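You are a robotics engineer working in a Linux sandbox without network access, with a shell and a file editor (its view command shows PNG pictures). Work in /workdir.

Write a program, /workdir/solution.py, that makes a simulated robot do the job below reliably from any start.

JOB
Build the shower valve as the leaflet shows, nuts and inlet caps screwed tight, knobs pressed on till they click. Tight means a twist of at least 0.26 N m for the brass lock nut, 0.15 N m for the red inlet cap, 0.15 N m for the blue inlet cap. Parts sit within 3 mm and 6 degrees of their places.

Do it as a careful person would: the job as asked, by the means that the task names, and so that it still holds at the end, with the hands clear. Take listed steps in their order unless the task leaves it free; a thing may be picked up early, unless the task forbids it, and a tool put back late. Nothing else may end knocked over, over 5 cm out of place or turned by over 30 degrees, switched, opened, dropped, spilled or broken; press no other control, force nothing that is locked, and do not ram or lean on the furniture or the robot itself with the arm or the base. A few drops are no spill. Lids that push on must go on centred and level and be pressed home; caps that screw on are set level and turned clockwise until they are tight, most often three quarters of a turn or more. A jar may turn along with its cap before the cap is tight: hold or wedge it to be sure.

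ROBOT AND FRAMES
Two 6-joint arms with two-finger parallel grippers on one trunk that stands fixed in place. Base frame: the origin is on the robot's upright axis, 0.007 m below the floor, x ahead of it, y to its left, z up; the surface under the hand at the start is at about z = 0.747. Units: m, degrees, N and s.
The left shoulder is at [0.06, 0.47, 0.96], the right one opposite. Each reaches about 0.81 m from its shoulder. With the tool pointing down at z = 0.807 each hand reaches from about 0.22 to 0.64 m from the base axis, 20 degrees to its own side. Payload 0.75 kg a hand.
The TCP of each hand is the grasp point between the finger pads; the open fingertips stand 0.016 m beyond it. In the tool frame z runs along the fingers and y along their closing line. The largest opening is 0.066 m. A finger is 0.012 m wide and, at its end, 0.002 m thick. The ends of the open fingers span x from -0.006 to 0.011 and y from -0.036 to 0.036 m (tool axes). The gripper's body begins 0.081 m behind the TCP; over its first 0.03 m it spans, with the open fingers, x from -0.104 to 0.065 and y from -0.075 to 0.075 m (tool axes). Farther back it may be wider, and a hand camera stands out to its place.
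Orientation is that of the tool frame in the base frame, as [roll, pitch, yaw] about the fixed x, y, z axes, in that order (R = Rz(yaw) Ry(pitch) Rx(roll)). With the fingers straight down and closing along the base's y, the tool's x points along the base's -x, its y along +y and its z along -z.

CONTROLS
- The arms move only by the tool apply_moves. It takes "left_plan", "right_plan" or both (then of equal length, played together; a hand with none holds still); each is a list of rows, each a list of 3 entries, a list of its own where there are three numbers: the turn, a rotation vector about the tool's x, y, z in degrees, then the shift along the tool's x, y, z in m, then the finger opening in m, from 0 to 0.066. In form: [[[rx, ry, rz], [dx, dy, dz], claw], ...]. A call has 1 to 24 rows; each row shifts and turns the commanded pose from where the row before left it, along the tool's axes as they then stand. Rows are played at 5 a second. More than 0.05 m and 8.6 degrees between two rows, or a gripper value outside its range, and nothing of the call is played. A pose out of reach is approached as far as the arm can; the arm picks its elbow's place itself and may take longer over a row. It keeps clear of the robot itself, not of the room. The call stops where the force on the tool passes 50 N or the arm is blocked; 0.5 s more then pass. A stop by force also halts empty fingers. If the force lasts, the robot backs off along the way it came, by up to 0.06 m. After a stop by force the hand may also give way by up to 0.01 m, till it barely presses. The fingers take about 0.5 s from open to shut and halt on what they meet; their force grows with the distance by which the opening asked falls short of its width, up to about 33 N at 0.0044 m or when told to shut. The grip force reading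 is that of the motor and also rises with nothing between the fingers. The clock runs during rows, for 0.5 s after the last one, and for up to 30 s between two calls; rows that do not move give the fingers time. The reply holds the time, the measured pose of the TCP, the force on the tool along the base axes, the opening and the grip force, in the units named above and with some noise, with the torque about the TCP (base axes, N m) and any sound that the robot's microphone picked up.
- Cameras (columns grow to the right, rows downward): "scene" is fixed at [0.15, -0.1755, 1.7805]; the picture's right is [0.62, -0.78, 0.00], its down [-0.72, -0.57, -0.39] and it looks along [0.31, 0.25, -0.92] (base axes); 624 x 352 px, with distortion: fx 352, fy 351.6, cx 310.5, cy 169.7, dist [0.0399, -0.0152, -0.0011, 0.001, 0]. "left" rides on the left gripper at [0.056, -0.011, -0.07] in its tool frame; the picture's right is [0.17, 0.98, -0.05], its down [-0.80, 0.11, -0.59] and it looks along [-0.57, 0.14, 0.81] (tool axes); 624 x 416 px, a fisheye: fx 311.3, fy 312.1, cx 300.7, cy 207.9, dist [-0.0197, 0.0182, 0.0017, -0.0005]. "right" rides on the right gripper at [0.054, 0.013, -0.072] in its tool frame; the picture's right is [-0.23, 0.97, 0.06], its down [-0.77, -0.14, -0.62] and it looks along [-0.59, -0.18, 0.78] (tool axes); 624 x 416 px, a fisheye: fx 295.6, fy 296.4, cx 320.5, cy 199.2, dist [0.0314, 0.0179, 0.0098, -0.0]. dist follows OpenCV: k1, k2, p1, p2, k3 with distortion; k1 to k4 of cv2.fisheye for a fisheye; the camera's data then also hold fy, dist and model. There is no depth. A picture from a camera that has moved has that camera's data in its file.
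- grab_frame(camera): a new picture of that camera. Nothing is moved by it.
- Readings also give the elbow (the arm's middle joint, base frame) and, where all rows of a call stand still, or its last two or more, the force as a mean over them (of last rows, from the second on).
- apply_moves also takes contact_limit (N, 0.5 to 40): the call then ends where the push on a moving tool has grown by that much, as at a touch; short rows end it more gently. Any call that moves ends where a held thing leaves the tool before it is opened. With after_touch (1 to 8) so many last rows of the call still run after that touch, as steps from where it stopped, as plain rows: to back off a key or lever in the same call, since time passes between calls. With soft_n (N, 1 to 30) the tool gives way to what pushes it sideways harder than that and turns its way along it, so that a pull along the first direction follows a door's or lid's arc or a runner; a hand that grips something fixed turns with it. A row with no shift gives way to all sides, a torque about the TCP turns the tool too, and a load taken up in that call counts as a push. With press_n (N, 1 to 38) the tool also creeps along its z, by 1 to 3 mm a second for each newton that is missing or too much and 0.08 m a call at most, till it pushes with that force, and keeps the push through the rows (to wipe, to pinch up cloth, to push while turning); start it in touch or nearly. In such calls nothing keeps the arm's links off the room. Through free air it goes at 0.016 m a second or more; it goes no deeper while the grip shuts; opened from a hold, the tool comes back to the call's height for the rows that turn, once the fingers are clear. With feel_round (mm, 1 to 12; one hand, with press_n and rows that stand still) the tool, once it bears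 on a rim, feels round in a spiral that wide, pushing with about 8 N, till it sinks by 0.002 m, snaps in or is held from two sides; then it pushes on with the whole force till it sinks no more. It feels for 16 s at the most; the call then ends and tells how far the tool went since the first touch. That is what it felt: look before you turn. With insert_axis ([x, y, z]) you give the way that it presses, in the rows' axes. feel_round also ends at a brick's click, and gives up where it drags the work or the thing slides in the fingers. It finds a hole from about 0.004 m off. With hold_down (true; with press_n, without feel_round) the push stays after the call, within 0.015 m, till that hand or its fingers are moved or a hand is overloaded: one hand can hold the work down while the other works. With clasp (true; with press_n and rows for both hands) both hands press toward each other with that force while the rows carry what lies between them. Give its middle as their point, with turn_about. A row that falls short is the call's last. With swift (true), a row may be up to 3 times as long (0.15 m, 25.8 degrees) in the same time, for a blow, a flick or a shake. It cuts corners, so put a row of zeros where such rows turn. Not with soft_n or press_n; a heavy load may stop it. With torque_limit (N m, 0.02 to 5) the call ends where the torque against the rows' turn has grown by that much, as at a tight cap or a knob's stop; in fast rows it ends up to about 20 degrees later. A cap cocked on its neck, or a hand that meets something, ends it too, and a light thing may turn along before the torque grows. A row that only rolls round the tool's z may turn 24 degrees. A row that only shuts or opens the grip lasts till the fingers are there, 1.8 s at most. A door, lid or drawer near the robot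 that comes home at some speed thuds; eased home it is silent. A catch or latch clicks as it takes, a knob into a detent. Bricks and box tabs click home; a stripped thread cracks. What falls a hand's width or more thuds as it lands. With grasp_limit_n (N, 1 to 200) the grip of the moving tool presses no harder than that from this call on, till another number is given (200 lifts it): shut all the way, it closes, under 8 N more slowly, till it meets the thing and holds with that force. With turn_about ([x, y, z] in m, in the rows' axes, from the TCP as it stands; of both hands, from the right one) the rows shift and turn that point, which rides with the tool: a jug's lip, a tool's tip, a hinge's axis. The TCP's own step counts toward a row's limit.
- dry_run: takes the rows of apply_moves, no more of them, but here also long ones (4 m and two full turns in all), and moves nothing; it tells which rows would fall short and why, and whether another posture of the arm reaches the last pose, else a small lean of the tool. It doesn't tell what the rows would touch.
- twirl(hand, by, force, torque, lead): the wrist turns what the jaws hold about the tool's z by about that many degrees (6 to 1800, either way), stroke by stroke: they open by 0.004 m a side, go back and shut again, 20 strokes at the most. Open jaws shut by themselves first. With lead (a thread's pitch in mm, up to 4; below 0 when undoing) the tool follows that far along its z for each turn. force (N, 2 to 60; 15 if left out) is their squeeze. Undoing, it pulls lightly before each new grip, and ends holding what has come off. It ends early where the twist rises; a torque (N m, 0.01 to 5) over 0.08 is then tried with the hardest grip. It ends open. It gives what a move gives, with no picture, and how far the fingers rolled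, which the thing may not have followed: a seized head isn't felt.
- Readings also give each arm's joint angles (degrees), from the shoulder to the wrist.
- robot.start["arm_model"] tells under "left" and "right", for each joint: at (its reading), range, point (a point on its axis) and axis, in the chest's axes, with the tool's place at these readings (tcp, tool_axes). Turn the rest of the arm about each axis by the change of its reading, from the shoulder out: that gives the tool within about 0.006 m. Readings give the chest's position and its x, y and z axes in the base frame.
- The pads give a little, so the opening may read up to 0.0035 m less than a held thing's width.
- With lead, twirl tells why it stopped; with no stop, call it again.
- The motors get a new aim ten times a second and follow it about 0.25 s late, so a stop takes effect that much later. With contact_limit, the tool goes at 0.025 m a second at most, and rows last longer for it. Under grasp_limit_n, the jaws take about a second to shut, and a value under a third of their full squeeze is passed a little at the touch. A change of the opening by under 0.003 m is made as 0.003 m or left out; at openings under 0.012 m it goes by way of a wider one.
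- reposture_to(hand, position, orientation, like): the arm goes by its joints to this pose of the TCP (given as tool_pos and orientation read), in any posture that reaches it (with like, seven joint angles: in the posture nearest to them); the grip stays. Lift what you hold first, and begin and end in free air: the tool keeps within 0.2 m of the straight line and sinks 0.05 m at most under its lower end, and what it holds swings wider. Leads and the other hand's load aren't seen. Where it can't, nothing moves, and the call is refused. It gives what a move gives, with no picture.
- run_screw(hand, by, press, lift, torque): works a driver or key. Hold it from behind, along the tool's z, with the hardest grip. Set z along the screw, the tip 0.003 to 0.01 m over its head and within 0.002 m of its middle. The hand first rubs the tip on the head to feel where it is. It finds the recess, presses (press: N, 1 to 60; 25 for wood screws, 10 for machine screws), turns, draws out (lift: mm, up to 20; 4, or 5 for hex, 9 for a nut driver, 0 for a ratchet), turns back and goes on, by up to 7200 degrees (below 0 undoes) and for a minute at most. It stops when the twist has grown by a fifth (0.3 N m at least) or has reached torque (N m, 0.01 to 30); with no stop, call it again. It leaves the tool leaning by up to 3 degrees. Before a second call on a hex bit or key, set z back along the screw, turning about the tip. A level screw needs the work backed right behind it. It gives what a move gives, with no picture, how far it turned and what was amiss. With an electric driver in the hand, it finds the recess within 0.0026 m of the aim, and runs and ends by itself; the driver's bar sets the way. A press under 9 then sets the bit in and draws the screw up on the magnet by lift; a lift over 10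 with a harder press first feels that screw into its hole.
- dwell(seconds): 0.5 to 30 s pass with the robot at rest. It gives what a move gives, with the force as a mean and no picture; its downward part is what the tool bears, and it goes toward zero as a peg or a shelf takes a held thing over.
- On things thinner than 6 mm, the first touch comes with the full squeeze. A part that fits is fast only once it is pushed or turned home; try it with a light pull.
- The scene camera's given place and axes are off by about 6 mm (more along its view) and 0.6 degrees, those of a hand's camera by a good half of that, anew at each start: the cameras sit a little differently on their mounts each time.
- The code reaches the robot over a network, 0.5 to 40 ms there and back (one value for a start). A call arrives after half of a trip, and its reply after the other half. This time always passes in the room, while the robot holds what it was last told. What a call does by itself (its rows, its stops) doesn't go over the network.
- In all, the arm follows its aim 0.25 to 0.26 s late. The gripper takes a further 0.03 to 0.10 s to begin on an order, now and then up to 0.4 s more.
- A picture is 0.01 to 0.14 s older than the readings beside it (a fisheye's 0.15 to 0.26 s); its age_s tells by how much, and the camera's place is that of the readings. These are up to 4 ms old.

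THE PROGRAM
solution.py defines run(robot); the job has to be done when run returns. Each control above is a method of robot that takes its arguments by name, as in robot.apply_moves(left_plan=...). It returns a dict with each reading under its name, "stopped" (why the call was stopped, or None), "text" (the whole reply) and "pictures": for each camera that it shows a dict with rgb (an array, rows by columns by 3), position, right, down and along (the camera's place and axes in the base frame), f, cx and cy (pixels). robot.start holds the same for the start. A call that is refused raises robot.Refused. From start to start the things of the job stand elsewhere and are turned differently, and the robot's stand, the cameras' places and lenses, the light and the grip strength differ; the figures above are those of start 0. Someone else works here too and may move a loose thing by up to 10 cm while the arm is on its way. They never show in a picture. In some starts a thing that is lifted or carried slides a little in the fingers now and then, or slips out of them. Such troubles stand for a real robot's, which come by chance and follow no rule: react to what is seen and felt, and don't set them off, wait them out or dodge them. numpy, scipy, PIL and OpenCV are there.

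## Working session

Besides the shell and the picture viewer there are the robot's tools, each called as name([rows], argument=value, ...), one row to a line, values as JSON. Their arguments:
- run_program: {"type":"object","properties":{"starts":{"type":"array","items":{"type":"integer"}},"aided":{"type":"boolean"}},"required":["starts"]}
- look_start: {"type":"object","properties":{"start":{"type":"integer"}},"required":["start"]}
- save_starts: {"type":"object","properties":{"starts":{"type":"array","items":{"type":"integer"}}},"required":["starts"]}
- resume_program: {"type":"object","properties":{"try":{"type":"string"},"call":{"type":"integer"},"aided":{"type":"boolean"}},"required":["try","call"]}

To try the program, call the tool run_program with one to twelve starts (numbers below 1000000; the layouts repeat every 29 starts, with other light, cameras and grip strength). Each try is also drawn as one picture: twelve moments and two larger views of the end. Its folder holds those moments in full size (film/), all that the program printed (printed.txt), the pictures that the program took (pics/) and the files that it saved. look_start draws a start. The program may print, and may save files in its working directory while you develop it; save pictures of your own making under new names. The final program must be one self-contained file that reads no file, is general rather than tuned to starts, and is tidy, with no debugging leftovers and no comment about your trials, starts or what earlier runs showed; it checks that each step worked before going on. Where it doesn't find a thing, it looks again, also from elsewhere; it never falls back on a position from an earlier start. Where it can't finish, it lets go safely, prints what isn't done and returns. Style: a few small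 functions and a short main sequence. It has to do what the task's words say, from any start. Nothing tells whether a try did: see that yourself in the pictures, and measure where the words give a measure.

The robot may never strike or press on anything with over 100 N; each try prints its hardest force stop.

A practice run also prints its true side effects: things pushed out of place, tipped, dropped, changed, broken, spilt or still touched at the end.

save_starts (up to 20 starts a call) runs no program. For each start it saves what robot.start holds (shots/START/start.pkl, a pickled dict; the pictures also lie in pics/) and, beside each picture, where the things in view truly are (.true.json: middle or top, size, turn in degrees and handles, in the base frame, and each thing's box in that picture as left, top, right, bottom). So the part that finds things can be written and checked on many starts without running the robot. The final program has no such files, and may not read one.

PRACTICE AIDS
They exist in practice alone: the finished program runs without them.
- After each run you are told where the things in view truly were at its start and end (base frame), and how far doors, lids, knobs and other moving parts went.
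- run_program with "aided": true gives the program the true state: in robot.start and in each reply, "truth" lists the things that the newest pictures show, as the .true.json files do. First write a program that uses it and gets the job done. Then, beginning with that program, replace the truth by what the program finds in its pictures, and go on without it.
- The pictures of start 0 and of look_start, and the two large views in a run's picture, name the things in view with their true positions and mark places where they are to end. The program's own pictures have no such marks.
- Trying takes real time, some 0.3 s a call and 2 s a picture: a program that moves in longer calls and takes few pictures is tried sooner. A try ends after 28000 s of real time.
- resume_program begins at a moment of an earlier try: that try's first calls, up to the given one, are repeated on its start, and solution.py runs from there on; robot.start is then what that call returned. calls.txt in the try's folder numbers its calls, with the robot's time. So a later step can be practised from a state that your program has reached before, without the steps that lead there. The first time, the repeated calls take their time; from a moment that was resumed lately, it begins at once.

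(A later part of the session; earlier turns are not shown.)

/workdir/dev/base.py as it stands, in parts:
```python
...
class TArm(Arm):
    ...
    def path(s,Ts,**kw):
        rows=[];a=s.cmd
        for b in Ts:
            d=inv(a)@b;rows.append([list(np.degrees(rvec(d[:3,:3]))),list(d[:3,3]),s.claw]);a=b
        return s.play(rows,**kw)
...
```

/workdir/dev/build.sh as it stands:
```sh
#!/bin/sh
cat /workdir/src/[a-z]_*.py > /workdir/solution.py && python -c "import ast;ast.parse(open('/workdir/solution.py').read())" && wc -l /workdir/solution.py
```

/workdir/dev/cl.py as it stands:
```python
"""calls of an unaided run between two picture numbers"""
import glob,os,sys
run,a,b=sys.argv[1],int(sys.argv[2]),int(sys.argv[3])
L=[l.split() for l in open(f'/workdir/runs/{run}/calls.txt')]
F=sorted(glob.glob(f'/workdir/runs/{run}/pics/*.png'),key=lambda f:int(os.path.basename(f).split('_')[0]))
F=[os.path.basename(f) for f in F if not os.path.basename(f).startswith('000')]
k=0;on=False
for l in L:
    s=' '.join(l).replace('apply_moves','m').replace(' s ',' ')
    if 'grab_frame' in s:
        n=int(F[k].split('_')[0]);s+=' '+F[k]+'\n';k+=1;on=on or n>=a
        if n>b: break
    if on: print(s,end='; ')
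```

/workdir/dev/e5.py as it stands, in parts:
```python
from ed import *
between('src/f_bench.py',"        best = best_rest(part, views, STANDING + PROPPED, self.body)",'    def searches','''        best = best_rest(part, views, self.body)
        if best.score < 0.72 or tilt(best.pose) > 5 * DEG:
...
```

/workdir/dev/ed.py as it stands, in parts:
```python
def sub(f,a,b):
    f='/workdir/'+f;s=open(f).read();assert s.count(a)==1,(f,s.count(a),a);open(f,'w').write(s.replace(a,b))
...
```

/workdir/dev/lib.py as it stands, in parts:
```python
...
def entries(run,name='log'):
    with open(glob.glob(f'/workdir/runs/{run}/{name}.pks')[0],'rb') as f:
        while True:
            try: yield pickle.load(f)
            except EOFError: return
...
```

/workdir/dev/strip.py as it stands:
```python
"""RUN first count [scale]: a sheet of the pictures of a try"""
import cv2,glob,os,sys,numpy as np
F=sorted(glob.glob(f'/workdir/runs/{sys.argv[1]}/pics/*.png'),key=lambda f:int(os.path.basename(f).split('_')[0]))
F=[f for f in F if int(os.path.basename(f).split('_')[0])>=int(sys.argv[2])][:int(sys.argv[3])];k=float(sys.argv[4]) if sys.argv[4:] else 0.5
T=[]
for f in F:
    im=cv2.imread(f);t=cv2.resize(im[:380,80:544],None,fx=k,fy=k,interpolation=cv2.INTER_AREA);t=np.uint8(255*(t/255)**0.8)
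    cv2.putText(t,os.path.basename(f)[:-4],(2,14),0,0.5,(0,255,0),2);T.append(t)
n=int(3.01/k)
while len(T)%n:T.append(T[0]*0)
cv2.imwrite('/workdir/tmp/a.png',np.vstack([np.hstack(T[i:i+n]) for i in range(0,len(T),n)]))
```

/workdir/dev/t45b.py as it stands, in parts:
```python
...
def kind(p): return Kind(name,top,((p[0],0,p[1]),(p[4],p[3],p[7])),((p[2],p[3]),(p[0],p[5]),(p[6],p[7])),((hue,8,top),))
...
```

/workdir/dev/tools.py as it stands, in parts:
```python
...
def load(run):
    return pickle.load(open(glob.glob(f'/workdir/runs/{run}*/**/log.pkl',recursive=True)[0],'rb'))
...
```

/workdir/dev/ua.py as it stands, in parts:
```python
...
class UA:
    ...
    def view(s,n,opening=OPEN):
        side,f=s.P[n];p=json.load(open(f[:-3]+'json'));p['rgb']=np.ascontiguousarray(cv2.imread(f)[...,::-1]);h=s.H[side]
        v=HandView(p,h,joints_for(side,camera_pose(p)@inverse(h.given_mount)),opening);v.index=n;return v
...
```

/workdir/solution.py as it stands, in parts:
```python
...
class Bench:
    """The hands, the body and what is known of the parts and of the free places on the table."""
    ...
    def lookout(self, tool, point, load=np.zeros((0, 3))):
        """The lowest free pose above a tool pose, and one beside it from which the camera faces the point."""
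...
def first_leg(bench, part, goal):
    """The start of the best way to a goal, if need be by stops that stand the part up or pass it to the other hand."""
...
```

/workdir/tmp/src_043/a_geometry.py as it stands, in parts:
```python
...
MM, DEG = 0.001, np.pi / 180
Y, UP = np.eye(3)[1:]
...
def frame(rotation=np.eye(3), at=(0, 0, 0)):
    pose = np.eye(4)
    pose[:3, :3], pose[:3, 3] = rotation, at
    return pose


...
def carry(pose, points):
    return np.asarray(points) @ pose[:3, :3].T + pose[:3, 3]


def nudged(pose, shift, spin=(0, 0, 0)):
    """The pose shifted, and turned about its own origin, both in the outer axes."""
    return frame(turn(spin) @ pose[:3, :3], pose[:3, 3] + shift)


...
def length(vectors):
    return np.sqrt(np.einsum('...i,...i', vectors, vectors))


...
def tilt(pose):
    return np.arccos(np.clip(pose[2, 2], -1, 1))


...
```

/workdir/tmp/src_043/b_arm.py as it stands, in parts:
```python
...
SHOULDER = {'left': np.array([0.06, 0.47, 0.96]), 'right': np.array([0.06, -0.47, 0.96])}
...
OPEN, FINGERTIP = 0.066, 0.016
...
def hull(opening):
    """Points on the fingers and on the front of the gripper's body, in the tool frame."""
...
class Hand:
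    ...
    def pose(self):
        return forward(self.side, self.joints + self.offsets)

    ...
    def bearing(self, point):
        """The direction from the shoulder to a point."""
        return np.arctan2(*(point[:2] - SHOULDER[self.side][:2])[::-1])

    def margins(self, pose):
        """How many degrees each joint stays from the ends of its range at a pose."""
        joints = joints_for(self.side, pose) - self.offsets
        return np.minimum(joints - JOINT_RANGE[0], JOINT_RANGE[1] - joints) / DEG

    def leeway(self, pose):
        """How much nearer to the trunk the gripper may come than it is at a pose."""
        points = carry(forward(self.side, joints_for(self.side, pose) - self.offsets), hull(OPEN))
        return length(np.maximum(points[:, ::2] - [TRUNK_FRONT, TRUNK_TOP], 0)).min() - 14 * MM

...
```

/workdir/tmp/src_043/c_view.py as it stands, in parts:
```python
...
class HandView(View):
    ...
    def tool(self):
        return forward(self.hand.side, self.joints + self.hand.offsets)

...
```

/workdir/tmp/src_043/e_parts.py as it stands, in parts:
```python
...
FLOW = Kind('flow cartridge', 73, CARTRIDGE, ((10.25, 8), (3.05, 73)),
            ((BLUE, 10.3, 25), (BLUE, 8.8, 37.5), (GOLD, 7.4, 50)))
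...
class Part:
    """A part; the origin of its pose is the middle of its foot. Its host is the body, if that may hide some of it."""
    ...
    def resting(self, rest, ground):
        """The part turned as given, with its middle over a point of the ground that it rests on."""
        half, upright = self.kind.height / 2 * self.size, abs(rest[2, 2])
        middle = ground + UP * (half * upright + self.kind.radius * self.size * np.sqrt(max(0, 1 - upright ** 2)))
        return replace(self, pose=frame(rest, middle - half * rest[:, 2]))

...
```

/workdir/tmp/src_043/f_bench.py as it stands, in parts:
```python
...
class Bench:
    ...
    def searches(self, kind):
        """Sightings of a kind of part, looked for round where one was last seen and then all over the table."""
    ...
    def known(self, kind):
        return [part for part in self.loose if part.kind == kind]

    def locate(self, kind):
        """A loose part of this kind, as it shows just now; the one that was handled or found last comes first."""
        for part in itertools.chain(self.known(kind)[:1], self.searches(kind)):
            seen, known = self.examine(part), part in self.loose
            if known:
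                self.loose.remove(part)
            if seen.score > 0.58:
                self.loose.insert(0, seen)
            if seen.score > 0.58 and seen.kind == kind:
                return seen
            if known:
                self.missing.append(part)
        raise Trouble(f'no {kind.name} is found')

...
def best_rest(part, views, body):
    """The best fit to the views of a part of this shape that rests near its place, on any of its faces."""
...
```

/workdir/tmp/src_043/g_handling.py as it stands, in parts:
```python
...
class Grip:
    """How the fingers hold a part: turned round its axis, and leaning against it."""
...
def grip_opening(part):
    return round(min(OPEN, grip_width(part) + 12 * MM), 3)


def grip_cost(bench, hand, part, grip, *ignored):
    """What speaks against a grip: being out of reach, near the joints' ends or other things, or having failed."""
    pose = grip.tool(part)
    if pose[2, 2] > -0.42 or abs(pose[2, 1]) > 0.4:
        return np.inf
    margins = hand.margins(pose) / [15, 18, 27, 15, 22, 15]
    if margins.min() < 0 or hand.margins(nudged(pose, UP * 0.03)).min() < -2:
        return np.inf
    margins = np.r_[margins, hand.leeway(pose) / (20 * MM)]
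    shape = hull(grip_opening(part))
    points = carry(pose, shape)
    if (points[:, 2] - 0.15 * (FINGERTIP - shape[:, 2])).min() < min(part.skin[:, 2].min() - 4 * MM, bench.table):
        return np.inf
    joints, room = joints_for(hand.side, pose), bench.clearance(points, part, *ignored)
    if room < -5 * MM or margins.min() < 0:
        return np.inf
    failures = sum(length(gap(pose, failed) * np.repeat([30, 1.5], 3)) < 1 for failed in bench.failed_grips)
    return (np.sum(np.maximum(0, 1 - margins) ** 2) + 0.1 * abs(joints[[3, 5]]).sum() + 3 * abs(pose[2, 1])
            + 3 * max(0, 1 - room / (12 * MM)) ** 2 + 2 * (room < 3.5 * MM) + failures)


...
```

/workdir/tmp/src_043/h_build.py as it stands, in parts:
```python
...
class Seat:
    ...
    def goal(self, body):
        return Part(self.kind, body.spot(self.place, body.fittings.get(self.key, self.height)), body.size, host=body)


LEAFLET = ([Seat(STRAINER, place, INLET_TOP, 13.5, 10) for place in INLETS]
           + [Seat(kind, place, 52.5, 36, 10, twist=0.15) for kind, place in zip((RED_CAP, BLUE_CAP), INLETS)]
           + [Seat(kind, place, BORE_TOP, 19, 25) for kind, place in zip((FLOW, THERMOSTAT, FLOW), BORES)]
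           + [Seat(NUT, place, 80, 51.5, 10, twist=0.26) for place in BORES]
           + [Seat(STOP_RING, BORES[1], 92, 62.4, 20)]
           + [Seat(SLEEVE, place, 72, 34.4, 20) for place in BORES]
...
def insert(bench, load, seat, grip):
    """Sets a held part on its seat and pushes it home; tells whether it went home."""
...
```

```bash
cd /workdir/dev && cat > t67.py <<'EOF'
from ua import *
u=UA('045_start126');b=u.body;h=u.H['left'];print('offsets',h.offsets/DEG,'table',b.pose[2,3],b.size)
p=Part(FLOW,frame(),b.size).resting(np.eye(3),np.r_[.754,.183,b.pose[2,3]])
p=best_rest(p,[u.view(862)],b);print(p.score,p.middle*1000,tilt(p.pose)/DEG,[length((p.middle-s)[:2]) for s in SHOULDER.values()])
for lean in range(52,92,4):
    t=Grip(h.bearing(p.middle),lean*DEG).tool(p);sh=hull(grip_opening(p));pts=carry(t,sh)
    print(lean,h.margins(t),h.margins(nudged(t,UP*.03))[:3],'low %.1f %.1f'%(((pts[:,2]-.15*(FINGERTIP-sh[:,2])).min()-b.pose[2,3])/MM,(pts[:,2].min()-b.pose[2,3])/MM))
print(pickle.load(open('/workdir/shots/126/start.pkl','rb'))['arm_model']['left']['joints'] if 0 else [j['range'] for j in pickle.load(open('/workdir/shots/126/start.pkl','rb'))['arm_model']['left']['joints']])
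EOF
python t67.py
```

```text
offsets [-0.24 -0.19  0.11  1.05 -2.45  1.15] table 0.7484747972299501 0.0010707548094327332
0.8094558963975284 [765.   183.57 788.78] 0.2833376397921442 [np.float64(0.7609662975686318), np.float64(0.9613404038068863)]
52 [ 98.17  -4.89   0.2  148.62  20.22 164.04] [98.17 -1.73  0.78] low 45.3 47.5
56 [ 98.17  -2.11   8.21 148.48  10.99 164.18] [98.17  1.25  9.11] low 37.9 47.6
60 [ 98.17  -0.71  13.6  148.13   3.01 164.52] [98.17  2.83 14.78] low 30.4 44.2
64 [ 98.16  -0.12  17.49 143.98  -4.3  161.32] [98.16  3.58 18.96] low 23.1 36.9
68 [ 98.16  -0.15  20.29 -30.08   0.02 -12.73] [98.16  3.73 22.06] low 15.7 29.5
72 [ 98.16  -0.67  22.18 -30.67   6.44 -13.32] [98.16  3.38 24.26] low 8.5 22.3
76 [ 98.15  -1.62  23.26 -30.85  12.47 -13.49] [98.15  2.59 25.68] low 1.4 15.2
80 [ 98.15  -2.96  23.58 -30.93  18.14 -13.57] [98.15  1.42 26.37] low -5.5 8.3
84 [ 98.14  -4.68  23.16 -30.99  23.42 -13.62] [98.14 -0.11 26.35] low -13.8 1.6
88 [ 98.14  -6.75  21.96 -31.03  28.3  -13.65] [98.14 -1.98 25.63] low -22.7 -4.8Traceback (most recent call last):
  File "/workdir/dev/t67.py", line 8, in <module>
    print(pickle.load(open('/workdir/shots/126/start.pkl','rb'))['arm_model']['left']['joints'] if 0 else [j['range'] for j in pickle.load(open('/workdir/shots/126/start.pkl','rb'))['arm_model']['left']['joints']])
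                                                                                                                               ~~~~~~~~~~~~~~~~~~~~~~~~~~~~~~~~~~~~~~~~~~~~~~~~~~~~~~~~~~~~~~~~~~~~~~~~~~~^^^^^^^^^^
KeyError: 'joints'
```

```bash
cd /workdir/dev && python - <<'EOF'
from lib import *
m=pickle.load(open('/workdir/shots/126/start.pkl','rb'))['arm_model']['left'];print(m['range'] if 'range' in m else m.keys())
R=[];S=[]
for run in sorted(glob.glob('/workdir/runs/03[0-7]_*')):
    run=os.path.basename(run)
    if not os.path.exists(f'/workdir/runs/{run}/moves.pks'): continue
    for c,n,k,r in entries(run,'moves'):
        for side in SHOULDER:
            if side+'_plan' in k:
                j=r[side+'_joint angles'];short=any('out of reach' in x for x in r)
                (S if short else R).append((j[1],j[3],j[5],c,run))
R.sort(reverse=True);print([(r[:3],r[4]) for r in R[:6]],sum(r[0]>68 for r in R),sum(r[0]>70 for r in R))
print(len(S),[s[:3] for s in sorted(S,reverse=True)[:14]])
# scores of rejected and accepted examinations against the truth
rows=[]
for run in sorted(glob.glob('/workdir/runs/03[347]_*')+glob.glob('/workdir/runs/041_*')):
    run=os.path.basename(run);E={e['call']:e for e in entries(run)}
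    for f in entries(run,'fits'):
        if f['who']=='examine' and f['fit'].score<0.6 and f['call'] in E and E[f['call']]['truth']:
            q=f['fit'];ok=any(q.kind.name.split()[-1] in t['name'] and length((t['centre']-q.middle)[:2])<0.016 for t in E[f['call']]['truth'])
            rows.append((round(float(q.score),2),ok,q.kind.name[:5]))
for ok in (True,False): print(ok,[(s,k) for s,o,k in sorted(rows,reverse=True) if o==ok and s>0.44][:40])
EOF
grep -n "JOINT_RANGE\|margins(" ../src/*.py | cut -c1-190
```

```text
[[-175.0, 175.0], [-104.0, 70.0], [0.0, 0.0], [2.0, 178.0], [-175.0, 175.0], [-105.0, 126.0], [-175.0, 175.0]]
[((70.9, 14.0, 58.0), '037_start48'), ((70.3, 27.9, 36.1), '037_start82'), ((70.3, 25.8, 38.2), '037_start82'), ((70.3, 25.2, 38.8), '037_start82'), ((70.3, 17.7, 55.8), '037_start48'), ((70.2, 26.6, 37.5), '037_start82')] 54 10
350 [(70.4, 27.5, 36.4), (70.4, 16.4, 108.4), (70.0, 35.6, 105.2), (69.6, 29.1, 103.2), (69.6, 28.9, 103.5), (69.1, 31.8, 33.1), (67.9, 34.6, 56.8), (67.9, 34.5, 57.0), (67.9, 34.4, 58.2), (67.9, 34.3, 57.7), (67.9, 34.1, 57.9), (67.9, 34.0, 57.2), (67.9, 33.8, 58.3), (67.9, 33.5, 58.0)]
True [(0.6, 'therm'), (0.59, 'therm'), (0.59, 'strai'), (0.58, 'strai'), (0.57, 'trim '), (0.54, 'strai'), (0.54, 'sleev'), (0.52, 'sleev'), (0.52, 'sleev'), (0.5, 'strai'), (0.5, 'sleev'), (0.49, 'strai'), (0.49, 'strai'), (0.45, 'strai')]
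False [(0.6, 'blue '), (0.59, 'strai'), (0.59, 'stop '), (0.59, 'blue '), (0.59, 'blue '), (0.59, 'blue '), (0.58, 'strai'), (0.58, 'blue '), (0.57, 'strai'), (0.57, 'strai'), (0.57, 'red c'), (0.57, 'blue '), (0.56, 'strai'), (0.56, 'blue '), (0.56, 'blue '), (0.55, 'strai'), (0.54, 'strai'), (0.54, 'stop '), (0.54, 'stop '), (0.54, 'flow '), (0.54, 'blue '), (0.53, 'stop '), (0.53, 'blue '), (0.53, 'blue '), (0.52, 'trim '), (0.52, 'strai'), (0.51, 'stop '), (0.51, 'sleev'), (0.51, 'sleev'), (0.51, 'flow '), (0.51, 'blue '), (0.5, 'stop '), (0.5, 'sleev'), (0.5, 'sleev'), (0.5, 'blue '), (0.49, 'trim '), (0.49, 'strai'), (0.49, 'stop '), (0.49, 'stop '), (0.49, 'stop ')]
../src/b_arm.py:5:JOINT_RANGE = np.array([[-120, -100, 30, -150, 8, -165], [120, 67, 150, 150, 120, 165]]) * DEG
../src/b_arm.py:118:    def margins(self, pose):
../src/b_arm.py:121:        return np.minimum(joints - JOINT_RANGE[0], JOINT_RANGE[1] - joints) / DEG
../src/b_arm.py:129:        return (self.margins(pose) > [0, 3, 2, 0, 7, 0]).all() and self.leeway(pose) > 12 * MM
../src/b_arm.py:135:            bend, wrist = self.margins(pose)[[2, 4]]
../src/g_handling.py:34:    margins = hand.margins(pose) / [15, 18, 27, 15, 22, 15]
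../src/g_handling.py:35:    if margins.min() < 0 or hand.margins(nudged(pose, UP * 0.03)).min() < -2:
../src/h_build.py:99:        return (hand.margins(grip.tool(part)) > [0, 5, 10, 0, 0, 0]).all() and grip_cost(bench, hand, part, grip) < 3.2
```

```bash
cd /workdir/dev && python - <<'EOF'
from lib import *
for run in sorted(glob.glob('/workdir/runs/03[0-7]_*')+glob.glob('/workdir/runs/041_*')):
    run=os.path.basename(run)
    if not os.path.exists(f'/workdir/runs/{run}/fits.pks'): continue
    try: E={e['call']:e for e in entries(run)};F=list(entries(run,'fits'))
    except Exception as x: continue
    for f in F:
        q=f['fit']
        if f['who']=='examine' and 0.46<q.score<0.64 and q.kind.height>40 and f['call'] in E and E[f['call']]['truth']:
            t=min(E[f['call']]['truth'],key=lambda t:length((t['centre']-q.middle)[:2]))
            print(run[:3],run[9:],f['call'],q.kind.name[:6],'%.2f t%d'%(q.score,tilt(q.pose)/DEG),'|',t['name'][:12],'%d'%(length((t['centre']-q.middle)[:2])/MM),'t',t['tilt'])
EOF
sed -n '/def cues/,/def loose_cues/p' ../src/c_view.py; cd ..; python dev/strip.py 045_start124 140 18 0.45; python dev/cl.py 045_start124 150 260 | awk '{print NF/3, $(NF)}' | tr '\n' ' '
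```

```text
031 22 1793 sleeve 0.64 t0 | chrome sleev 13 t 0
033 37 803 thermo 0.60 t90 | thermostat c 3 t 90
041 290 1254 thermo 0.62 t89 | thermostat c 3 t 90
041 290 1352 flow c 0.61 t90 | flow cartrid 5 t 90
041 290 2168 sleeve 0.51 t90 | flow cartrid 202 t 90
041 290 2195 sleeve 0.50 t79 | flow knob 229 t 0
041 290 2410 sleeve 0.61 t70 | temperature  189 t 0
041 290 2462 sleeve 0.49 t90 | flow cartrid 203 t 90
041 290 2635 sleeve 0.47 t4 | flow cartrid 217 t 90
041 290 2695 sleeve 0.61 t87 | temperature  192 t 0
041 293 1036 flow c 0.64 t89 | flow cartrid 4 t 90
041 293 1161 thermo 0.48 t13 | shower valve 12 t 0
041 293 1171 thermo 0.64 t89 | thermostat c 4 t 90
041 293 3576 sleeve 0.50 t87 | chrome sleev 186 t 0
041 293 3585 sleeve 0.51 t83 | chrome sleev 124 t 0
041 300 1481 thermo 0.59 t90 | thermostat c 10 t 90
041 300 2583 sleeve 0.48 t81 | chrome sleev 226 t 90
041 300 2602 sleeve 0.54 t88 | chrome sleev 10 t 90
041 300 2758 sleeve 0.52 t88 | chrome sleev 10 t 90
041 300 2864 sleeve 0.52 t88 | chrome sleev 10 t 90
041 300 2874 sleeve 0.50 t89 | chrome sleev 10 t 90
041 300 2901 sleeve 0.49 t77 | chrome sleev 219 t 90
041 300 2953 sleeve 0.47 t1 | brass lock n 188 t 90
041 303 2333 sleeve 0.47 t16 | chrome sleev 186 t 0
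    def cues(self):
        """Maps from 0 to 100: edges across each of eight directions, then each of the hues."""
        dx, dy = (cv2.Sobel(np.sqrt(self.image + 10), -1, *order, scale=0.125) for order in ((1, 0), (0, 1)))
        slopes = [length(dx * np.cos(angle) + dy * np.sin(angle)) for angle in np.float32(np.arange(8) * np.pi / 8)]
        maps = [1 - 0.1 / (np.maximum(slopes[k] - slopes[k - 4], 0) ** 2 + 0.1) for k in range(8)]
        red, green, blue = np.moveaxis(self.image, -1, 0)
        hues = [((red - green - np.maximum(green - blue, 0)) / (red + 20), 0.15, 0.35),
                ((blue - red) / (blue + 20), 0.15, 0.33),
                ((np.minimum(red, 1.4 * green) - blue) / (red + 10), 0.35, 0.65),
                (np.minimum(red, blue), 110, 200), (-np.maximum(red, blue), -110, -55)]
        maps += [np.clip((value - low) / (high - low), 0, 1) for value, low, high in hues]
        return np.array([np.int8(100 * cue * self.free) for cue in maps])

    @cached_property
    def loose_cues(self):
1.33333 150_left.png 4.66667 155_left.png 3.66667 158_left.png 7.66667 166_left.png 3.66667 169_left.png 4.66667 174_left.png 21.6667 197_left.png 3.66667 201_left.png 3.66667 204_left.png 4.66667 209_left.png 3.66667 212_left.png 6.66667 219_left.png 4.66667 223_left.png 4.66667 227_left.png 20.6667 250_left.png 23.3333 dwell; 
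```

View /workdir/tmp/a.png

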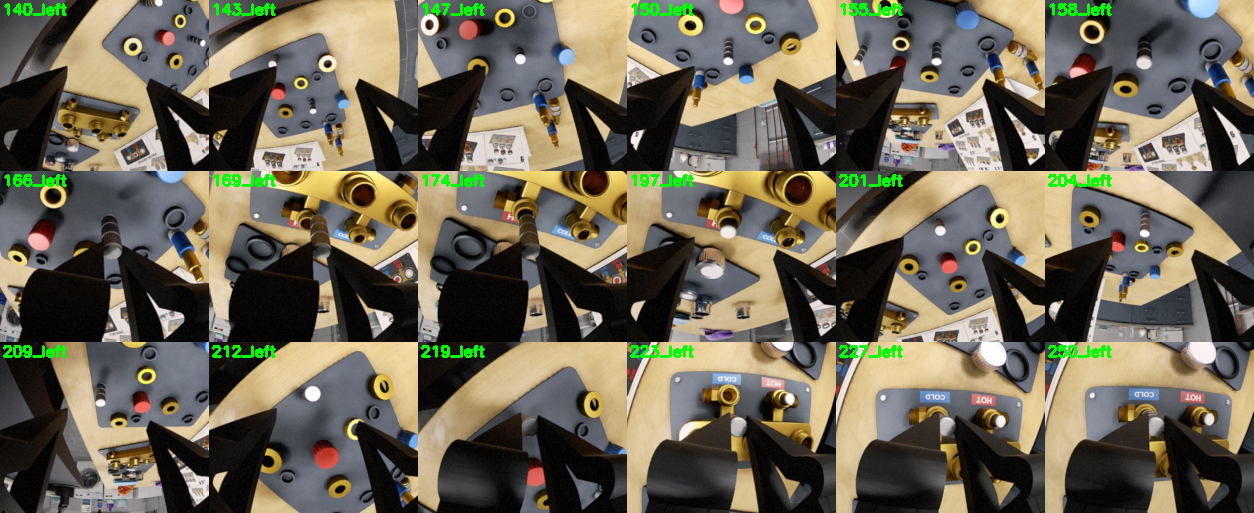

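```bash
cd /workdir && python dev/cl.py 045_start124 150 197 | cut -c1-200; cd dev; python - <<'EOF'
from ua import *
u=UA('045_start124');print('goal',LEAFLET[0].goal(u.body).pose[:3,3]*1000,LEAFLET[1].goal(u.body).pose[:3,3]*1000)
for n in (158,166,169,174,219,223,227):
    v=u.view(n,0.012);h=v.hand;print(n,v.tool[:3,3]*1000,'z',v.tool[:3,2],'marg',h.margins(v.tool).round(),'lee %.0f'%(h.leeway(v.tool)/MM))
EOF
```

```text
127 203.2 grab_frame 150_left.png
; 128 208.5 m; 129 210.5 m; 130 211.5 dwell; 131 211.5 grab_frame 155_left.png
; 132 216.6 m; 133 217.6 dwell; 134 217.6 grab_frame 158_left.png
; 135 218.8 m; 136 220.4 m; 137 221.3 m; 138 222.4 m; 139 224.2 m; 140 225.2 dwell; 141 225.2 grab_frame 166_left.png
; 142 230.1 m; 143 231.1 dwell; 144 231.1 grab_frame 169_left.png
; 145 232.5 m; 146 233.7 m; 147 234.7 dwell; 148 234.7 grab_frame 174_left.png
; 149 236.5 m; 150 237.4 m; 151 238.4 m; 152 239.3 m; 153 242.2 m; 154 243.5 m; 155 248.9 m; 156 250.8 m; 157 252.7 m; 158 258.0 m; 159 260.6 m; 160 262.7 m; 161 264.4 m; 162 265.9 m; 163 267.4 m; 164
; 170 279.8 m; 171 280.8 dwell; 
goal [394.87 -45.74 761.34] [462.34 -11.6  761.2 ]
158 [400.22 366.79 839.55] z [ 0.11 -0.26 -0.96] marg [111.  57.  25. 127.  29.  86.] lee 147
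166 [396.64 354.91 838.15] z [ 0.1  -0.26 -0.96] marg [109.  56.  25. 127.  29.  88.] lee 144
169 [389.75 -24.17 868.96] z [ 0.16 -0.24 -0.96] marg [ 64.  24.  33. 150.  49. 163.] lee 150
174 [397.8  -46.56 852.07] z [ 0.16 -0.24 -0.96] marg [ 63.  17.  23. 150.  51. 163.] lee 147
219 [270.04 307.31 834.6 ] z [-0.27  0.22 -0.94] marg [ 82.  54.  27. 150.  55. 163.] lee 55
223 [449.42  17.95 863.11] z [ 0.12 -0.34 -0.93] marg [ 74.  25.  36. 139.  44.  16.] lee 194
227 [460.72  -7.6  853.24] z [ 0.12 -0.34 -0.93] marg [ 73.  18.  25. 140.  48.  14.] lee 200
```

```bash
cd /workdir && python dev/strip.py 045_start124 228 12 0.45 && python - <<'EOF'
import sys; sys.path.insert(0,'dev')
from ed import sub
sub('src/f_bench.py','''        for part in itertools.chain(self.known(kind)[:1], self.searches(kind)):
''','''        enough = 0.52 if kind.height > 40 else 0.58  # large shapes seldom match by chance
        for part in itertools.chain(self.known(kind)[:1], self.searches(kind)):
''')
sub('src/f_bench.py','''            if seen.score > 0.58:
''','''            if seen.score > enough:
''')
sub('src/f_bench.py','''            if seen.score > 0.58 and seen.kind == kind:''','''            if seen.score > enough and seen.kind == kind:''')
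sub('src/g_handling.py','''    margins = hand.margins(pose) / [15, 18, 27, 15, 22, 15]
    if margins.min() < 0 or hand.margins(nudged(pose, UP * 0.03)).min() < -2:
        return np.inf
    margins = np.r_[margins, hand.leeway(pose) / (20 * MM)]
''','''    margins = hand.margins(pose)
    if (margins < [0, -3.5, 0, 0, 0, 0]).any() or hand.margins(nudged(pose, UP * 0.03)).min() < -2:
        return np.inf
    strain = (10 - margins[1]) * (margins[1] < 0)  # the shoulder's last degrees are a last resort
    margins = np.r_[margins / [15, 18, 27, 15, 22, 15], hand.leeway(pose) / (20 * MM)]
''')
sub('src/g_handling.py',"if room < -5 * MM or margins.min() < 0:","if room < -5 * MM or margins[-1] < 0:")
sub('src/g_handling.py',"2 * (room < 3.5 * MM) + failures)","2 * (room < 3.5 * MM) + strain + failures)")
EOF
```

```text
(no output)
```

View /workdir/tmp/a.png

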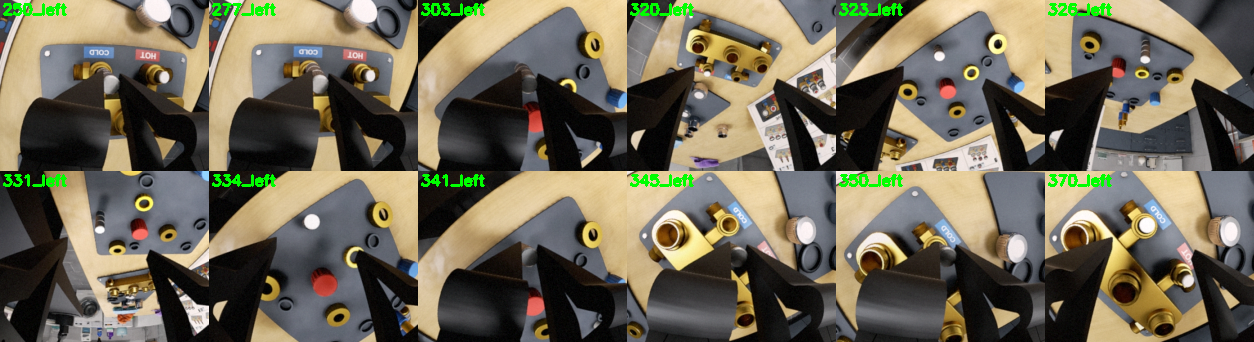

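```bash
cd /workdir && sh dev/build.sh && awk 'length>120{print FILENAME": "FNR}' solution.py; awk 'NF>4' runs/045_start125/calls.txt | head -5 | cut -c1-200; cd dev; cat > t68.py <<'EOF'
from ua import *
u=UA('045_start126');b=u.body;h=u.H['left']
B=Bench.__new__(Bench);B.hands=list(u.H.values());B.hand=h;B.body=b;B.loose=[];B.failed_grips=[];B.free_places=lambda *a:[]
b.fittings={s.key:s.height for s in LEAFLET[:6]}
for dx in (-.03,-.01,0,.008,.016,.03):
    p=Part(FLOW,frame(),b.size).resting(np.eye(3),np.r_[.765+dx,.1836,b.pose[2,3]+MM])
    try:
        l=first_leg(B,p,LEAFLET[6].goal(b));t=l.taking.tool(p);ab,asd=B.lookout(t,p.middle)
        print(dx,'cost %.1f lean %d'%(l.cost,round(l.taking.lean/DEG)),h.margins(t).round(1),h.margins(l.setting.tool(l.goal)).round(),(asd-t)[:3,3]*1000)
    except Trouble as e: print(dx,e)
EOF
python t68.py
```

```text
1642 /workdir/solution.py
-0.03 cost 2.8 lean 48 [ 97.2   3.4  14.8 148.9  18.1 163.9] [ 57.  15.  35. 104.  20. 102.] [-34.62   8.77  20.  ]
-0.01 cost 3.8 lean 56 [ 97.8   1.   14.6 148.9   8.  163.9] [53. 13. 35. 80. 28. 71.] [ 0.  0. 20.]
0 cost 15.4 lean 60 [ 98.1  -0.8  13.3 148.9   3.4 163.9] [52. 13. 38. 69. 28. 61.] [ 0.  0. 20.]
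0.008 cost 18.4 lean 60 [ 98.4  -3.5   7.8 148.9   6.3 163.9] [52. 13. 38. 69. 28. 61.] [ 0.  0. 20.]
0.016 the flow cartridge cannot be reached
0.03 the flow cartridge cannot be reached
```

```bash
cd /workdir && cp -r src tmp/src_046 && cp solution.py tmp/solution_046.py
```

```text
(no output)
```

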